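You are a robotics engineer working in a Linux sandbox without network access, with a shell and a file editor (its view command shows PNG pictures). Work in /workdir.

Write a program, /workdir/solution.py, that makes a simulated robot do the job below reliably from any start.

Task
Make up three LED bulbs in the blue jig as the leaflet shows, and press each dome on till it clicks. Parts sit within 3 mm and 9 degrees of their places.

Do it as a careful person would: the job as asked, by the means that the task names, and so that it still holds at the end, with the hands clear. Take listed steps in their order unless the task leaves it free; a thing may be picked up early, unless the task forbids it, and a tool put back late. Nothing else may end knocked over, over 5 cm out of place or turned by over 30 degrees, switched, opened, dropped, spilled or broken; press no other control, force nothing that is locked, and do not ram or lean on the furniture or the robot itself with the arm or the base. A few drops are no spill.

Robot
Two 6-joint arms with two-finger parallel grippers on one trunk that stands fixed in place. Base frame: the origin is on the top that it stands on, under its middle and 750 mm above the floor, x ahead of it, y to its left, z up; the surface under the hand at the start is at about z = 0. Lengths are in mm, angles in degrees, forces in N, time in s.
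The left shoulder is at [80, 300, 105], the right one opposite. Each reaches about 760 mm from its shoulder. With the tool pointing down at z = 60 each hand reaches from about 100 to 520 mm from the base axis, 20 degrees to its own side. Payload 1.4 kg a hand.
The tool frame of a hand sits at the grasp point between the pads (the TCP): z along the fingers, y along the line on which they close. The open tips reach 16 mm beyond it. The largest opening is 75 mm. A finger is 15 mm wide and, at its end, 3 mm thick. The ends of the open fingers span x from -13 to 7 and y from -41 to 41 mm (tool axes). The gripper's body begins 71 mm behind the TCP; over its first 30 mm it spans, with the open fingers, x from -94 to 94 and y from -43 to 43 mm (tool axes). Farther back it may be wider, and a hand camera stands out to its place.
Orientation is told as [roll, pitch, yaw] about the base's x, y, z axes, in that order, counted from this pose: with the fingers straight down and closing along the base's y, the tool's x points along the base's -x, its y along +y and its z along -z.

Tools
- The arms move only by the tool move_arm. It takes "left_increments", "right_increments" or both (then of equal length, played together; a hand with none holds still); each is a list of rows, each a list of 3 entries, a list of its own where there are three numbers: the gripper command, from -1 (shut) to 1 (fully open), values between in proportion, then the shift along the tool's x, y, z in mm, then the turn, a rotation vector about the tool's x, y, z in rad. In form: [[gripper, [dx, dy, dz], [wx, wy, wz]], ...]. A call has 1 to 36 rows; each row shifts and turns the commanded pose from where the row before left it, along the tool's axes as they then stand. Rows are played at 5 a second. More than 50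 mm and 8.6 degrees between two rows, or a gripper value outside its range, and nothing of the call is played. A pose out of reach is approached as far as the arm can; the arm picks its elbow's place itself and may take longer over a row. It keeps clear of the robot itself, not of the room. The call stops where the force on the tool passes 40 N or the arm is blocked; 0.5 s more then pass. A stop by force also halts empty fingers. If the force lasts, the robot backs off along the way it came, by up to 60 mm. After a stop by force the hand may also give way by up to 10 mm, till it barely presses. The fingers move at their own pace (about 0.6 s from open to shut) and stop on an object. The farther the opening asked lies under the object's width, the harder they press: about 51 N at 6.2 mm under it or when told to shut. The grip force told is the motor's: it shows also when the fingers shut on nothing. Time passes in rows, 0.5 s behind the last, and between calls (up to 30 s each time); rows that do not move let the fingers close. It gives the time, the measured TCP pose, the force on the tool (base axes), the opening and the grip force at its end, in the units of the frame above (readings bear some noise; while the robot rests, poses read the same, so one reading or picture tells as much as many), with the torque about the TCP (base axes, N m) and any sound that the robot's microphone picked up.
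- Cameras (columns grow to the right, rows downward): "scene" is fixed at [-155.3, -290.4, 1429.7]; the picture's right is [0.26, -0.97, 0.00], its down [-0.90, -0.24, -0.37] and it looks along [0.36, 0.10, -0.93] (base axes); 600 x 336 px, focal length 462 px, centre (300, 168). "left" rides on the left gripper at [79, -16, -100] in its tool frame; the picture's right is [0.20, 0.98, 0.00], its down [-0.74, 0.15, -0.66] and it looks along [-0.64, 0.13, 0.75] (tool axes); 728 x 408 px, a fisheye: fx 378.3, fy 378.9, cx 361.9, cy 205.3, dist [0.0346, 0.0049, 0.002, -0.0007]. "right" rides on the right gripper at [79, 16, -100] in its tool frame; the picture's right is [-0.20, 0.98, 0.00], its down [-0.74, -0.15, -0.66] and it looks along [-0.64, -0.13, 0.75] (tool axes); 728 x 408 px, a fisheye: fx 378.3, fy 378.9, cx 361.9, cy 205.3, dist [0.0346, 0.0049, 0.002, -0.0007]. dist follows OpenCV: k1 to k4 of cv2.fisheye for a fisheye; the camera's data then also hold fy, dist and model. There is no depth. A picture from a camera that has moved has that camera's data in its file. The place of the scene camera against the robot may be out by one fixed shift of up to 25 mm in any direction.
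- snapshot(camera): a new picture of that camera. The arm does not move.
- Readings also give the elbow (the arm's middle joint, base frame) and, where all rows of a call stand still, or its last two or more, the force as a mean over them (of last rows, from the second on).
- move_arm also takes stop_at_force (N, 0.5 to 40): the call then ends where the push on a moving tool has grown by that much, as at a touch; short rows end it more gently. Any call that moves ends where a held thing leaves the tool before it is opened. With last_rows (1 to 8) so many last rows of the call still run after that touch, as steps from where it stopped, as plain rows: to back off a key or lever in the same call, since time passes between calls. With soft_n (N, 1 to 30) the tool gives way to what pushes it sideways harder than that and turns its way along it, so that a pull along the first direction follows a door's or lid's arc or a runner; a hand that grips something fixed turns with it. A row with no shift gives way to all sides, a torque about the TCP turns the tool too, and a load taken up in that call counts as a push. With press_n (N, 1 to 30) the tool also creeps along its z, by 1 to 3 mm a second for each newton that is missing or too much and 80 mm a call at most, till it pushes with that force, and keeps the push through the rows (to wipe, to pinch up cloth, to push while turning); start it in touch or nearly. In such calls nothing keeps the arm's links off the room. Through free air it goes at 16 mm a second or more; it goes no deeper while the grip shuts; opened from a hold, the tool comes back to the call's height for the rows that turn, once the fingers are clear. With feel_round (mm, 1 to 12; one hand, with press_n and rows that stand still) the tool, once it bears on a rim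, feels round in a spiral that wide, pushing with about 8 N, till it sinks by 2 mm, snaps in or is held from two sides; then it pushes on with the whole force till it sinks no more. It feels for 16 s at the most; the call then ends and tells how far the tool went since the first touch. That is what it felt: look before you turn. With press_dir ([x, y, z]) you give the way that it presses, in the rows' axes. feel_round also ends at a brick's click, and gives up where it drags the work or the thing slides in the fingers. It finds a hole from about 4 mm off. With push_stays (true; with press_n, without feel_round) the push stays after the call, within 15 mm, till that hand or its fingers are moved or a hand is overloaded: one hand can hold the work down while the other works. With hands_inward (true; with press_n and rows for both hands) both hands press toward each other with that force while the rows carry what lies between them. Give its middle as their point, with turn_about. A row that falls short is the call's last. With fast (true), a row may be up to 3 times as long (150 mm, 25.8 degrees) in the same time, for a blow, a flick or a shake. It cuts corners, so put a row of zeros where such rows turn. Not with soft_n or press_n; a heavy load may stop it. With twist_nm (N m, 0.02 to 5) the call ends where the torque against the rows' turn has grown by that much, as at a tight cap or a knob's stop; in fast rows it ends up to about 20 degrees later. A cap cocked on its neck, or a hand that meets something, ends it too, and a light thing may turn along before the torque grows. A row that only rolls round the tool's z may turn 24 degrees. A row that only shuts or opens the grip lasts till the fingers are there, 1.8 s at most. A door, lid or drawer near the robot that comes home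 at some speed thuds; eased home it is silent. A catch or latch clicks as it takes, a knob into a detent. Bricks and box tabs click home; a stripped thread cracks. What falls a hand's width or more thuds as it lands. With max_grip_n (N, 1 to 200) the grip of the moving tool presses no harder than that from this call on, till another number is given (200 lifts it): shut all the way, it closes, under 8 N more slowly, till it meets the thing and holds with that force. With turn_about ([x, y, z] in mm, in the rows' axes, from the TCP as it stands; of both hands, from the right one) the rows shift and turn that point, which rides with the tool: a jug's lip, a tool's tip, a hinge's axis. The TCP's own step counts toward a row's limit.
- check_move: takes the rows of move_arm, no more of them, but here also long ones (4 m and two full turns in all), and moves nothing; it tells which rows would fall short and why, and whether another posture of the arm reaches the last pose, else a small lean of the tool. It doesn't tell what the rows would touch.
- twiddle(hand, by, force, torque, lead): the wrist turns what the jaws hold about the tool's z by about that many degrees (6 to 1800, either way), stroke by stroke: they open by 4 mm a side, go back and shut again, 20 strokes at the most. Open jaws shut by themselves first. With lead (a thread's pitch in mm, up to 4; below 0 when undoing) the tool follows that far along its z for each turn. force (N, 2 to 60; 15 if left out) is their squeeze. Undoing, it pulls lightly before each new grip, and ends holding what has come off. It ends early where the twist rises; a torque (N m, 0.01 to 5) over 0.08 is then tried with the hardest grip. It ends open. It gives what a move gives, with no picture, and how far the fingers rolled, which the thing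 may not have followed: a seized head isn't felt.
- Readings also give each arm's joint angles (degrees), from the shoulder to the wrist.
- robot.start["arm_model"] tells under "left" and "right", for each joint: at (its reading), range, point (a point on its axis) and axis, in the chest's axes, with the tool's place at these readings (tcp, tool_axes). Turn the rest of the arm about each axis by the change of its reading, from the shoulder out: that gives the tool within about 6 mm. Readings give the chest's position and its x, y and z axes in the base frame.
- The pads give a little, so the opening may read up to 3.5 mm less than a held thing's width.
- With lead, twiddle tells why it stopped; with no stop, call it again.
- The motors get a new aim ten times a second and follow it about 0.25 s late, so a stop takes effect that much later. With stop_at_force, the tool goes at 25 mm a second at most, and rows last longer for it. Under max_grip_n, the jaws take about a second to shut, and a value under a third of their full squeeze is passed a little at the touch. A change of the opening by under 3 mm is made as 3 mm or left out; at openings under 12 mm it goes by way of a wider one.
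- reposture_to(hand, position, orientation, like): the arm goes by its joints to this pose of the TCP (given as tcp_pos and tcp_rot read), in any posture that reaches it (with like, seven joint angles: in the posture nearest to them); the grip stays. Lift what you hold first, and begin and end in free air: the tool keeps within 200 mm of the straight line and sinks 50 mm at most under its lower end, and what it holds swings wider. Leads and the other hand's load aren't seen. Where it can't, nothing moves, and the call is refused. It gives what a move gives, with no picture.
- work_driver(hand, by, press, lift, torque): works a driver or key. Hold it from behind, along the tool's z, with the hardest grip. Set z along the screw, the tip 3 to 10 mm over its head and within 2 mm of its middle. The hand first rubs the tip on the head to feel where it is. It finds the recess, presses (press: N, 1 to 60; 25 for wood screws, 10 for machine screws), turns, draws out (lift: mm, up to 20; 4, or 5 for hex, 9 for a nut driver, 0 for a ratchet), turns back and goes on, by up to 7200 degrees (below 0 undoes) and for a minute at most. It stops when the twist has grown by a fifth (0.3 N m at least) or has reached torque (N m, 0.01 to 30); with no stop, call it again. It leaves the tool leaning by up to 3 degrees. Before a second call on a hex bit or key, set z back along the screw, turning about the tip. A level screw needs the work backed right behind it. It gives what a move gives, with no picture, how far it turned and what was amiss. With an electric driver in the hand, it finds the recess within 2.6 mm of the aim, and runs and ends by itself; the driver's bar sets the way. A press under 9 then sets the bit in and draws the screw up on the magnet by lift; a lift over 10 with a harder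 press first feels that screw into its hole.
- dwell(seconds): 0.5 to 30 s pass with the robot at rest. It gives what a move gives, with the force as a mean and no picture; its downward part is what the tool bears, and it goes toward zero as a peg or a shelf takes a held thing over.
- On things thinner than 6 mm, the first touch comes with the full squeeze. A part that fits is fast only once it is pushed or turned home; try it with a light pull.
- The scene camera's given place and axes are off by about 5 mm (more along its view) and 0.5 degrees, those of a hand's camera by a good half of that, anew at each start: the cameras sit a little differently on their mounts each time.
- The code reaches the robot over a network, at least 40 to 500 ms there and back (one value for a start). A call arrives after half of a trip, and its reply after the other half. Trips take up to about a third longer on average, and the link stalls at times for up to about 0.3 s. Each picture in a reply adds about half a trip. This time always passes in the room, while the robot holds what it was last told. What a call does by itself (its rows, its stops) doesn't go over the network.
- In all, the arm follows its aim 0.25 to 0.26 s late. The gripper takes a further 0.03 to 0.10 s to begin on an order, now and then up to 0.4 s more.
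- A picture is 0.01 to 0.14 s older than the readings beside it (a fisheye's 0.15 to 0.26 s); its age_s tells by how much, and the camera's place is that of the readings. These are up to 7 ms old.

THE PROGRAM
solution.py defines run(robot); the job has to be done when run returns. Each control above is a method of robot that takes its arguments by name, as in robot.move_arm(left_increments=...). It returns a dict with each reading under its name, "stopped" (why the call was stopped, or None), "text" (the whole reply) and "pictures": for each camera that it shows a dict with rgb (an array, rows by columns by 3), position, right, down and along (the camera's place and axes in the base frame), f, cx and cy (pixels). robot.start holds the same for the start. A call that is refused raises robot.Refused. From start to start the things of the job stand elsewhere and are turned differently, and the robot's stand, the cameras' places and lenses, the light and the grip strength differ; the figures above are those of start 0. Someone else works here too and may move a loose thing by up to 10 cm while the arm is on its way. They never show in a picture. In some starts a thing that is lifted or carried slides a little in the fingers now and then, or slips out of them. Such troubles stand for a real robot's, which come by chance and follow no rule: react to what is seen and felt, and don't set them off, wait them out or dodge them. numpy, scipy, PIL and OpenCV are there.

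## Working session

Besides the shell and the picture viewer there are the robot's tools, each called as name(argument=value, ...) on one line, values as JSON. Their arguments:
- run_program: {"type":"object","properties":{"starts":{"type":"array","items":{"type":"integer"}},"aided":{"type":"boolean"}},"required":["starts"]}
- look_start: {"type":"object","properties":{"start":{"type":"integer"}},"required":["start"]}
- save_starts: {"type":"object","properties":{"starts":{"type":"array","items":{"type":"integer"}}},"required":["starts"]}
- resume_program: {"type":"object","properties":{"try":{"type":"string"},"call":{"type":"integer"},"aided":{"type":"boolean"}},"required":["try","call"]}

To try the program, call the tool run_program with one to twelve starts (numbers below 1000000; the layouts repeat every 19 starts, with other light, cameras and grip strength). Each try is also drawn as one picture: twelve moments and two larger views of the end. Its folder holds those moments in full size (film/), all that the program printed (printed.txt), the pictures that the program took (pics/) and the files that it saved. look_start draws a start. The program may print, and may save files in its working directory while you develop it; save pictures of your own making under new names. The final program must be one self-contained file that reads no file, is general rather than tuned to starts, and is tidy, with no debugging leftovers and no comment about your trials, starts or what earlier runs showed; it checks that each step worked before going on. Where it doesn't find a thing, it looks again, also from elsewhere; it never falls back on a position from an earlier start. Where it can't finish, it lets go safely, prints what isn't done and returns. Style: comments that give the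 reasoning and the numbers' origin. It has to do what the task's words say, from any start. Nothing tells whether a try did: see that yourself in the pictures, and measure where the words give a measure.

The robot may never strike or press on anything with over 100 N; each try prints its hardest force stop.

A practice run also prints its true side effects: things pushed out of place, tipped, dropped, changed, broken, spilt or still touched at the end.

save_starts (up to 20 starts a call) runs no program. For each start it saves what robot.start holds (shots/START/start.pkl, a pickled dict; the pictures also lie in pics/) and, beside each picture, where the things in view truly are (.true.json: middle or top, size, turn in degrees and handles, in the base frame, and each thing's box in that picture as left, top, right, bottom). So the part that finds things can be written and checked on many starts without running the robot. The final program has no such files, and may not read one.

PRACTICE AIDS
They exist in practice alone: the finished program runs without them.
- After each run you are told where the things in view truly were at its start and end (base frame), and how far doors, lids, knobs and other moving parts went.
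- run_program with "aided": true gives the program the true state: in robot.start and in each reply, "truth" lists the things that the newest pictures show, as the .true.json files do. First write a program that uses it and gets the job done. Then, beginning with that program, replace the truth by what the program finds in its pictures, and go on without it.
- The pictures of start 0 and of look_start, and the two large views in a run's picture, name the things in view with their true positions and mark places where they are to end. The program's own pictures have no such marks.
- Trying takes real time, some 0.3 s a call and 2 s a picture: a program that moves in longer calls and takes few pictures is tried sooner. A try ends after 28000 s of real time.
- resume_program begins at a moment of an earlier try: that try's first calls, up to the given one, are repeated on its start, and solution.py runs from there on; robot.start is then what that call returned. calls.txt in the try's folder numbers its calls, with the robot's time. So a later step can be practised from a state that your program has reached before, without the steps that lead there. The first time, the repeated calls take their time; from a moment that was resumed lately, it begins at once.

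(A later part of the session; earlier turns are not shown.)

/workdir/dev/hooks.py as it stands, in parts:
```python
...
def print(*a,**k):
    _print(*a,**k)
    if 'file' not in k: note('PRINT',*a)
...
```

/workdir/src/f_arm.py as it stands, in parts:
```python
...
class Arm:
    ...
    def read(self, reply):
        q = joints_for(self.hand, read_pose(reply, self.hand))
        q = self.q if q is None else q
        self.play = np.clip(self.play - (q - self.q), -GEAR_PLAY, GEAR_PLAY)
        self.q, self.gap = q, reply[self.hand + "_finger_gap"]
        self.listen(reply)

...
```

run_program(starts=[143,144,145,146,147,148])

```text
start 143: the program ran to its end; ended at 774 s after 367 calls; force stops 0; side effects: none; picture: runs/056_start143/film.png
truly, at the start (base frame, mm): bulb housing middle [209.0, -15.0, 45.0], turned -55.0 degrees; green driver board middle [489.0, -25.0, 26.0], turned -31.0 degrees; yellow-dotted lamp plate middle [304.0, -300.0, 26.0], turned -90.0 degrees; bulb housing middle [253.0, 223.0, 45.0], turned 106.0 degrees; green driver board middle [336.0, 345.0, 26.0], turned -148.0 degrees; yellow-dotted lamp plate middle [304.0, -375.0, 26.0], turned -90.0 degrees; bulb housing middle [478.0, 217.0, 45.0], turned -133.0 degrees; green driver board middle [335.0, 177.0, 26.0], turned 10.0 degrees; yellow-dotted lamp plate middle [304.0, -450.0, 26.0], turned -90.0 degrees; opal dome middle [410.0, -221.0, 35.0], turned 113.0 degrees; opal dome middle [221.0, -193.0, 35.0], turned -19.0 degrees; opal dome middle [365.0, -550.0, 29.0], turned 95.0 degrees; bulb job board middle [359.0, -90.0, 19.0], turned -90.0 degrees; blue bulb jig middle [314.0, -90.0, 35.0], turned -90.0 degrees; bulb leaflet middle [621.0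, -90.0, 133.0], turned -90.0 degrees
truly, at the end (base frame, mm): bulb housing middle [314.0, -185.0, 73.0], turned -91.0 degrees; bulb housing middle [314.0, -90.0, 73.0], turned 88.0 degrees; bulb housing middle [314.0, 5.0, 73.0], turned -92.0 degrees; opal dome middle [314.0, 5.0, 123.0], turned 81.0 degrees; opal dome middle [314.0, -90.0, 123.0], turned 10.0 degrees; opal dome middle [314.0, -185.0, 123.0], turned 155.0 degrees; blue bulb jig middle [314.0, -90.0, 35.0], turned -90.0 degrees; bulb job board middle [359.0, -90.0, 19.0], turned -90.0 degrees; bulb leaflet middle [621.0, -90.0, 133.0], turned -90.0 degrees
Setback: the housing is not where it was

start 144: the program ran to its end; ended at 783 s after 357 calls; force stops 0; side effects: none; picture: runs/056_start144/film.png
truly, at the start (base frame, mm): bulb housing middle [213.0, -216.0, 45.0], turned 16.0 degrees; green driver board middle [449.0, 0.0, 26.0], turned 7.0 degrees; yellow-dotted lamp plate middle [304.0, -400.0, 26.0], turned -90.0 degrees; bulb housing middle [211.0, 46.0, 45.0], turned 93.0 degrees; green driver board middle [381.0, 56.0, 26.0], turned 40.0 degrees; yellow-dotted lamp plate middle [304.0, -475.0, 26.0], turned -90.0 degrees; bulb housing middle [330.0, 204.0, 45.0], turned -163.0 degrees; green driver board middle [472.0, 77.0, 26.0], turned -136.0 degrees; yellow-dotted lamp plate middle [304.0, -550.0, 26.0], turned -90.0 degrees; opal dome middle [460.0, -342.0, 35.0], turned 166.0 degrees; opal dome middle [216.0, -319.0, 35.0], turned -166.0 degrees; opal dome middle [497.0, -519.0, 35.0], turned -102.0 degrees; bulb job board middle [359.0, -190.0, 19.0], turned -90.0 degrees; blue bulb jig middle [314.0, -190.0, 35.0], turned -90.0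 degrees; bulb leaflet middle [621.0, -190.0, 133.0], turned -90.0 degrees
truly, at the end (base frame, mm): bulb housing middle [314.0, -95.0, 73.0], turned 92.0 degrees; green driver board middle [314.0, -95.0, 94.0], turned 35.0 degrees; yellow-dotted lamp plate middle [314.0, -95.0, 99.0], turned -38.0 degrees; bulb housing middle [314.0, -190.0, 73.0], turned 90.0 degrees; green driver board middle [314.0, -190.0, 94.0], turned 24.0 degrees; yellow-dotted lamp plate middle [314.0, -190.0, 99.0], turned -34.0 degrees; bulb housing middle [314.0, -285.0, 73.0], turned 91.0 degrees; yellow-dotted lamp plate middle [314.0, -285.0, 99.0], turned -47.0 degrees; opal dome middle [314.0, -95.0, 123.0], turned -165.0 degrees; opal dome middle [314.0, -190.0, 123.0], turned -63.0 degrees; opal dome middle [314.0, -285.0, 123.0], turned -72.0 degrees; blue bulb jig middle [314.0, -190.0, 35.0], turned -90.0 degrees; bulb job board middle [359.0, -190.0, 19.0], turned -90.0 degrees; bulb leaflet middle [621.0, -190.0, 133.0], turned -90.0 degrees

start 145: the program ran to its end; ended at 824 s after 377 calls; force stops 0; side effects: none; picture: runs/056_start145/film.png
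truly, at the start (base frame, mm): bulb housing middle [221.0, 170.0, 45.0], turned -162.0 degrees; green driver board middle [460.0, -93.0, 26.0], turned -80.0 degrees; yellow-dotted lamp plate middle [304.0, -400.0, 26.0], turned -90.0 degrees; bulb housing middle [205.0, -121.0, 45.0], turned 117.0 degrees; green driver board middle [395.0, 282.0, 9.0], turned -178.0 degrees; yellow-dotted lamp plate middle [304.0, -475.0, 26.0], turned -90.0 degrees; bulb housing middle [445.0, 110.0, 45.0], turned -150.0 degrees; yellow-dotted lamp plate middle [304.0, -550.0, 26.0], turned -90.0 degrees; opal dome middle [463.0, -242.0, 35.0], turned -149.0 degrees; opal dome middle [408.0, -423.0, 35.0], turned -168.0 degrees; opal dome middle [467.0, -536.0, 35.0], turned -133.0 degrees; bulb job board middle [359.0, -190.0, 19.0], turned -90.0 degrees; blue bulb jig middle [314.0, -190.0, 35.0], turned -90.0 degrees; bulb leaflet middle [621.0, -190.0, 133.0], turned -90.0 degrees
truly, at the end (base frame, mm): bulb housing middle [314.0, -285.0, 73.0], turned 87.0 degrees; green driver board middle [315.0, -95.0, 94.0], turned -109.0 degrees; bulb housing middle [314.0, -190.0, 73.0], turned 91.0 degrees; green driver board middle [315.0, -190.0, 94.0], turned 69.0 degrees; bulb housing middle [314.0, -95.0, 73.0], turned -91.0 degrees; green driver board middle [315.0, -284.0, 94.0], turned 8.0 degrees; opal dome middle [314.0, -285.0, 123.0], turned 152.0 degrees; opal dome middle [314.0, -190.0, 123.0], turned -121.0 degrees; opal dome middle [314.0, -95.0, 123.0], turned -57.0 degrees; blue bulb jig middle [314.0, -190.0, 35.0], turned -90.0 degrees; bulb job board middle [359.0, -190.0, 19.0], turned -90.0 degrees; bulb leaflet middle [621.0, -190.0, 133.0], turned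 -90.0 degrees

start 146: the program ran to its end; ended at 848 s after 389 calls; force stops 0; side effects: none; picture: runs/056_start146/film.png
truly, at the start (base frame, mm): bulb housing middle [392.0, 87.0, 45.0], turned 99.0 degrees; green driver board middle [444.0, -162.0, 26.0], turned -61.0 degrees; yellow-dotted lamp plate middle [304.0, -400.0, 26.0], turned -90.0 degrees; bulb housing middle [478.0, 119.0, 45.0], turned 169.0 degrees; green driver board middle [177.0, 152.0, 9.0], turned 122.0 degrees; yellow-dotted lamp plate middle [304.0, -475.0, 26.0], turned -90.0 degrees; bulb housing middle [278.0, 133.0, 45.0], turned 75.0 degrees; green driver board middle [461.0, 203.0, 26.0], turned -145.0 degrees; yellow-dotted lamp plate middle [304.0, -550.0, 26.0], turned -90.0 degrees; opal dome middle [409.0, -251.0, 35.0], turned -52.0 degrees; opal dome middle [350.0, -627.0, 35.0], turned 175.0 degrees; opal dome middle [489.0, -531.0, 35.0], turned 111.0 degrees; bulb job board middle [359.0, -190.0, 19.0], turned -90.0 degrees; blue bulb jig middle [314.0, -190.0, 35.0], turned -90.0 degrees; bulb leaflet middle [628.0, -158.0, 133.0], turned -90.0 degrees
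truly, at the end (base frame, mm): bulb housing middle [314.0, -190.0, 73.0], turned 91.0 degrees; green driver board middle [314.0, -191.0, 94.0], turned -106.0 degrees; bulb housing middle [314.0, -285.0, 73.0], turned 87.0 degrees; green driver board middle [314.0, -285.0, 94.0], turned 130.0 degrees; bulb housing middle [314.0, -95.0, 73.0], turned 89.0 degrees; green driver board middle [314.0, -94.0, 94.0], turned 170.0 degrees; opal dome middle [314.0, -95.0, 123.0], turned 38.0 degrees; opal dome middle [314.0, -285.0, 123.0], turned -140.0 degrees; opal dome middle [314.0, -190.0, 123.0], turned 156.0 degrees; blue bulb jig middle [314.0, -190.0, 35.0], turned -90.0 degrees; bulb job board middle [359.0, -190.0, 19.0], turned -90.0 degrees; bulb leaflet middle [628.0, -158.0, 133.0], turned -90.0 degrees

start 147: the program ran to its end; ended at 660 s after 322 calls; force stops 0; side effects: none; picture: runs/056_start147/film.png
truly, at the start (base frame, mm): bulb housing middle [227.0, -56.0, 45.0], turned 101.0 degrees; green driver board middle [411.0, -113.0, 26.0], turned -45.0 degrees; yellow-dotted lamp plate middle [304.0, -400.0, 26.0], turned -90.0 degrees; bulb housing middle [212.0, 187.0, 45.0], turned -178.0 degrees; green driver board middle [226.0, -153.0, 26.0], turned -108.0 degrees; yellow-dotted lamp plate middle [304.0, -475.0, 26.0], turned -90.0 degrees; bulb housing middle [293.0, 133.0, 45.0], turned -43.0 degrees; green driver board middle [434.0, 180.0, 26.0], turned 157.0 degrees; yellow-dotted lamp plate middle [304.0, -550.0, 26.0], turned -90.0 degrees; opal dome middle [433.0, -316.0, 35.0], turned -175.0 degrees; opal dome middle [208.0, -487.0, 35.0], turned -22.0 degrees; opal dome middle [450.0, -517.0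, 35.0], turned -64.0 degrees; bulb job board middle [359.0, -190.0, 19.0], turned -90.0 degrees; blue bulb jig middle [314.0, -190.0, 35.0], turned -90.0 degrees; bulb leaflet middle [621.0, -190.0, 133.0], turned -90.0 degrees
truly, at the end (base frame, mm): bulb housing middle [314.0, -95.0, 73.0], turned 93.0 degrees; green driver board middle [314.0, -190.0, 94.0], turned 30.0 degrees; yellow-dotted lamp plate middle [314.0, -190.0, 99.0], turned -45.0 degrees; bulb housing middle [314.0, -285.0, 73.0], turned 89.0 degrees; green driver board middle [314.0, -285.0, 94.0], turned -122.0 degrees; yellow-dotted lamp plate middle [314.0, -285.0, 99.0], turned -68.0 degrees; bulb housing middle [314.0, -190.0, 73.0], turned -88.0 degrees; green driver board middle [315.0, -95.0, 94.0], turned 115.0 degrees; yellow-dotted lamp plate middle [314.0, -95.0, 99.0], turned 1.0 degrees; opal dome middle [314.0, -190.0, 123.0], turned -173.0 degrees; opal dome middle [314.0, -95.0, 123.0], turned 83.0 degrees; opal dome middle [314.0, -285.0, 123.0], turned -33.0 degrees; blue bulb jig middle [314.0, -190.0, 35.0], turned -90.0 degrees; bulb job board middle [359.0, -190.0, 19.0], turned -90.0 degrees; bulb leaflet middle [621.0, -190.0, 133.0], turned -90.0 degrees

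start 148: the program ran to its end; ended at 779 s after 366 calls; force stops 0; side effects: none; picture: runs/056_start148/film.png
truly, at the start (base frame, mm): bulb housing middle [286.0, 382.0, 19.0], turned 169.0 degrees; green driver board middle [472.0, 71.0, 26.0], turned -78.0 degrees; yellow-dotted lamp plate middle [304.0, -300.0, 26.0], turned -90.0 degrees; bulb housing middle [325.0, 251.0, 45.0], turned 159.0 degrees; green driver board middle [264.0, 186.0, 26.0], turned -175.0 degrees; yellow-dotted lamp plate middle [304.0, -375.0, 26.0], turned -90.0 degrees; bulb housing middle [408.0, 340.0, 45.0], turned -98.0 degrees; green driver board middle [489.0, 186.0, 26.0], turned -94.0 degrees; yellow-dotted lamp plate middle [304.0, -450.0, 26.0], turned -90.0 degrees; opal dome middle [457.0, -312.0, 35.0], turned 38.0 degrees; opal dome middle [235.0, -331.0, 35.0], turned -105.0 degrees; opal dome middle [482.0, -421.0, 35.0], turned 161.0 degrees; bulb job board middle [359.0, -90.0, 19.0], turned -90.0 degrees; blue bulb jig middle [314.0, -90.0, 35.0], turned -90.0 degrees; bulb leaflet middle [628.0, -49.0, 133.0], turned -92.0 degrees
truly, at the end (base frame, mm): bulb housing middle [314.0, -185.0, 73.0], turned 89.0 degrees; green driver board middle [314.0, -185.0, 94.0], turned -105.0 degrees; yellow-dotted lamp plate middle [315.0, -90.0, 99.0], turned -43.0 degrees; bulb housing middle [314.0, -90.0, 73.0], turned 94.0 degrees; green driver board middle [314.0, 5.0, 94.0], turned 127.0 degrees; yellow-dotted lamp plate middle [314.0, -185.0, 99.0], turned -37.0 degrees; bulb housing middle [314.0, 5.0, 73.0], turned -87.0 degrees; green driver board middle [315.0, -90.0, 94.0], turned -136.0 degrees; yellow-dotted lamp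 plate middle [314.0, 5.0, 99.0], turned -18.0 degrees; opal dome middle [314.0, -90.0, 123.0], turned 82.0 degrees; opal dome middle [314.0, -185.0, 123.0], turned -30.0 degrees; opal dome middle [314.0, 5.0, 123.0], turned -140.0 degrees; blue bulb jig middle [314.0, -90.0, 35.0], turned -90.0 degrees; bulb job board middle [359.0, -90.0, 19.0], turned -90.0 degrees
```

```bash
cd /workdir; cat dev/jigstrip.py; ls runs/056_start143/film | head -20; ls runs/056_start143/pics | wc -l; ls runs/056_start143/pics | tail -8
```

```text
"""Montage of the hand cameras' last pictures of a try: python3 dev/jigstrip.py RUN_DIR OUT FIRST LAST (indices from the end)"""
import sys, glob, os, cv2, numpy as np
run, out, a, b = sys.argv[1], sys.argv[2], int(sys.argv[3]), int(sys.argv[4])
fs = sorted(glob.glob(run + '/pics/*_left.png') + glob.glob(run + '/pics/*_right.png'))
fs = fs[len(fs) - a:len(fs) - b]
tiles = []
for f in fs:
    t = cv2.resize(cv2.imread(f), (364, 204), interpolation=cv2.INTER_AREA)
    cv2.putText(t, os.path.basename(f)[:-4], (4, 14), 0, 0.45, (0, 0, 255), 1)
    tiles.append(t)
while len(tiles) % 5: tiles.append(np.zeros_like(tiles[0]))
cv2.imwrite(out, np.vstack([np.hstack(tiles[i:i + 5]) for i in range(0, len(tiles), 5)]))
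00_0s.png
01_29s.png
02_55s.png
03_90s.png
04_160s.png
05_201s.png
06_258s.png
07_322s.png
08_402s.png
09_534s.png
10_659s.png
11_774s.png
150
381_left.json
381_left.png
386_right.json
386_right.png
395_right.json
395_right.png
411_right.json
411_right.png
```

View /workdir/runs/056_start143/film.png

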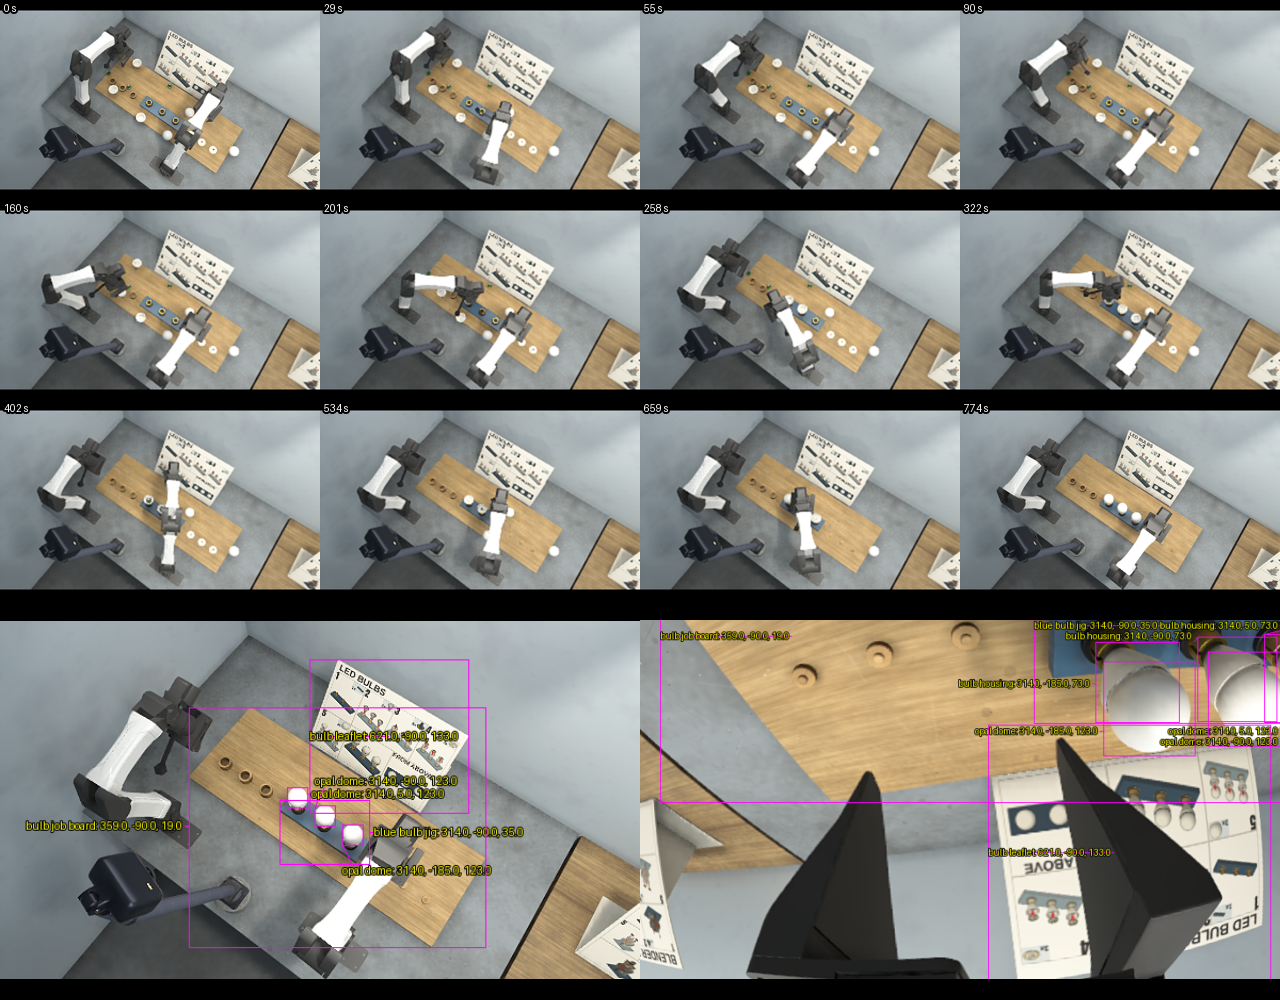

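```bash
cd /workdir && mkdir -p /tmp/v && for r in 055_start138 055_start141 055_start142 056_start143 056_start145 056_start146; do python3 dev/jigstrip.py runs/$r /tmp/v/$r.png 22 7; done; ls /tmp/v
```

```text
055_start138.png
055_start141.png
055_start142.png
056_start143.png
056_start145.png
056_start146.png
```

View /tmp/v/056_start143.png

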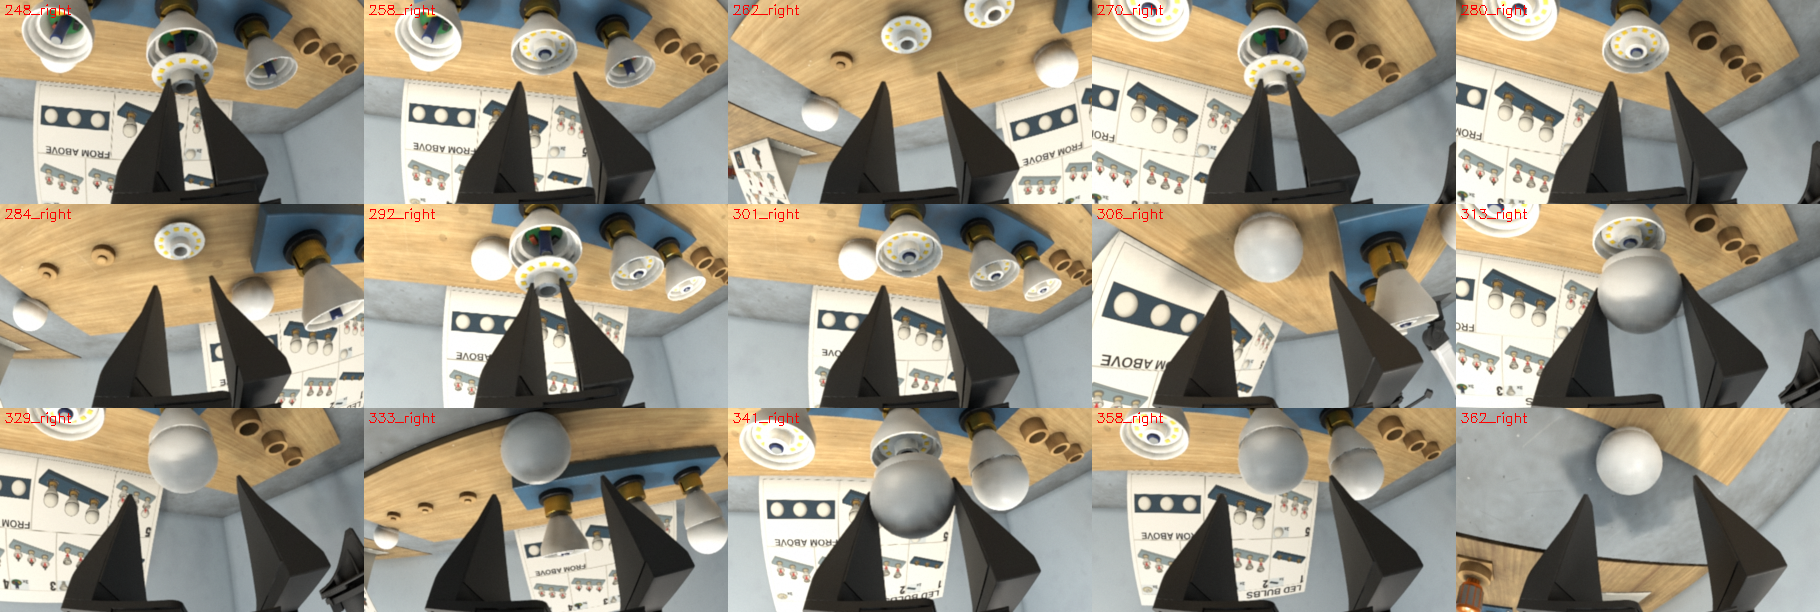

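View /workdir/runs/055_start141/film.png

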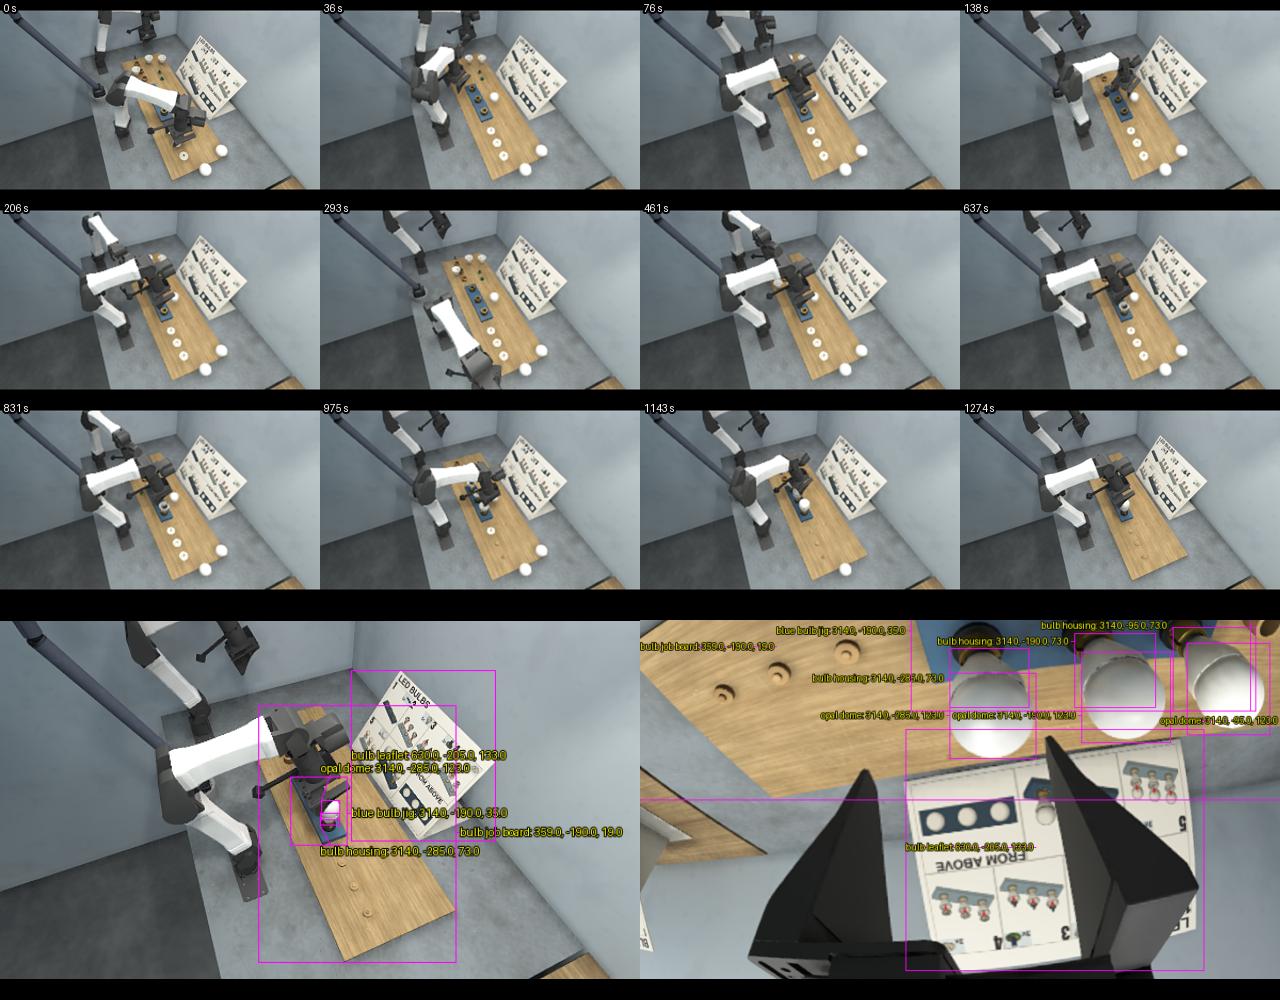

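```bash
cd /workdir && awk '{print $1,$2,$3,$4,$5}' runs/055_start141/calls.txt | head -5; python3 - <<'E'
import re,collections
L=open('/workdir/runs/055_start141/calls.txt').read().splitlines()
print(len(L)); print(L[0][:300]); print(L[100][:300])
E
```

```text
1 2.3 s move_arm 
2 2.5 s snapshot 
3 5.2 s move_arm 
4 5.5 s snapshot 
5 10.4 s move_arm 
540
1 2.3 s move_arm
101 258.8 s move_arm
```

```bash
cd /workdir && awk '{printf "%s:%s:%s ", $1,$2,substr($4,1,4)}' runs/055_start141/calls.txt | cut -c1-3000; echo; N=$(ls runs/055_start141/pics/*_left.png runs/055_start141/pics/*_right.png | wc -l); echo $N; python3 dev/jigstrip.py runs/055_start141 /tmp/v/141a.png $N $((N-30))
```

```text
1:2.3:move 2:2.5:snap 3:5.2:move 4:5.5:snap 5:10.4:move 6:10.6:snap 7:14.9:move 8:15.1:snap 9:17.6:move 10:17.9:snap 11:22.2:move 12:22.5:snap 13:25.0:move 14:25.2:snap 15:31.1:move 16:31.4:snap 17:36.3:move 18:36.5:snap 19:39.0:move 20:39.3:snap 21:42.0:move 22:42.2:snap 23:45.7:move 24:46.0:snap 25:49.3:move 26:49.5:snap 27:53.4:move 28:53.7:snap 29:57.6:move 30:59.9:move 31:60.2:snap 32:62.7:move 33:63.0:snap 34:67.3:move 35:67.6:snap 36:70.1:move 37:70.4:snap 38:76.3:move 39:76.5:snap 40:81.4:move 41:81.7:snap 42:84.2:move 43:84.4:snap 44:87.1:move 45:87.4:snap 46:90.9:move 47:91.1:snap 48:94.4:move 49:94.7:snap 50:98.6:move 51:98.9:snap 52:102.8:move 53:131.2:move 54:131.4:snap 55:135.6:move 56:138.2:move 57:138.4:snap 58:141.7:move 59:141.9:snap 60:146.4:move 61:146.6:snap 62:153.2:move 63:153.4:snap 64:158.3:move 65:158.5:snap 66:163.9:move 67:168.3:move 68:168.5:snap 69:173.3:move 70:175.9:move 71:176.1:snap 72:180.1:move 73:180.4:snap 74:184.4:move 75:188.4:move 76:188.6:snap 77:194.6:move 78:198.0:move 79:198.2:snap 80:202.1:move 81:206.5:move 82:206.7:snap 83:210.5:move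 84:210.8:snap 85:216.3:move 86:219.3:move 87:219.6:snap 88:224.4:move 89:224.7:snap 90:228.9:move 91:232.3:move 92:232.5:snap 93:239.0:move 94:242.0:move 95:242.3:snap 96:245.3:move 97:245.5:snap 98:251.0:move 99:251.3:snap 100:256.2:move 101:258.8:move 102:259.0:snap 103:264.4:move 104:268.8:move 105:269.0:snap 106:275.8:move 107:279.1:move 108:279.4:snap 109:285.2:move 110:288.8:move 111:289.1:snap 112:292.8:move 113:293.0:snap 114:297.1:move 115:297.4:snap 116:301.4:move 117:303.5:move 118:303.8:snap 119:308.4:move 120:313.0:move 121:313.3:snap 122:319.8:move 123:322.6:move 124:322.9:snap 125:323.9:chec 126:324.2:chec 127:326.9:move 128:327.2:snap 129:331.1:move 130:333.2:move 131:334.2:move 132:336.0:move 133:338.7:move 134:344.3:move 135:344.6:snap 136:347.5:move 137:350.3:move 138:353.3:move 139:355.8:move 140:356.8:move 141:358.2:move 142:361.7:move 143:362.0:snap 144:367.1:move 145:367.4:chec 146:367.6:chec 147:371.4:move 148:371.7:snap 149:375.6:move 150:377.8:move 151:378.8:move 152:380.5:move 153:383.3:move 154:388.6:move 155:388.9:snap 156:391.8:move 157:394.6:move 158:397.4:move 159:399.9:move 160:402.3:move 161:403.3:move 162:404.9:move 163:408.5:move 164:408.7:snap 165:414.2:move 166:414.4:chec 167:414.7:chec 168:418.1:move 169:418.3:snap 170:422.2:move 171:424.5:move 172:426.7:move 173:428.9:move 174:431.0:move 175:433.2:move 176:435.4:move 177:436.4:move 178:438.2:move 179:441.1:move 180:444.9:move 181:445.2:snap 182:448.2:move 183:451.0:move 184:451.9:move 185:453.3:move 186:456.9:move 187:457.2:snap 188:461.0:move 189:461.2:snap 190:465.2:move 191:468.6:move 192:468.8:snap 193:469.9:chec 194:470.1:chec 195:472.1:move 196:472.4:snap 197:476.3:move 198:478.4:move 199:480.6:move 200:481.6:move 201:483.5:move 202:486.3:move 203:492.4:move 204:492.7:snap 205:495.6:move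 206:498.3:move 207:500.9:move 208:503.5:move 209:506.0:move 210:507.0:move 211:508.4:mov

137
```

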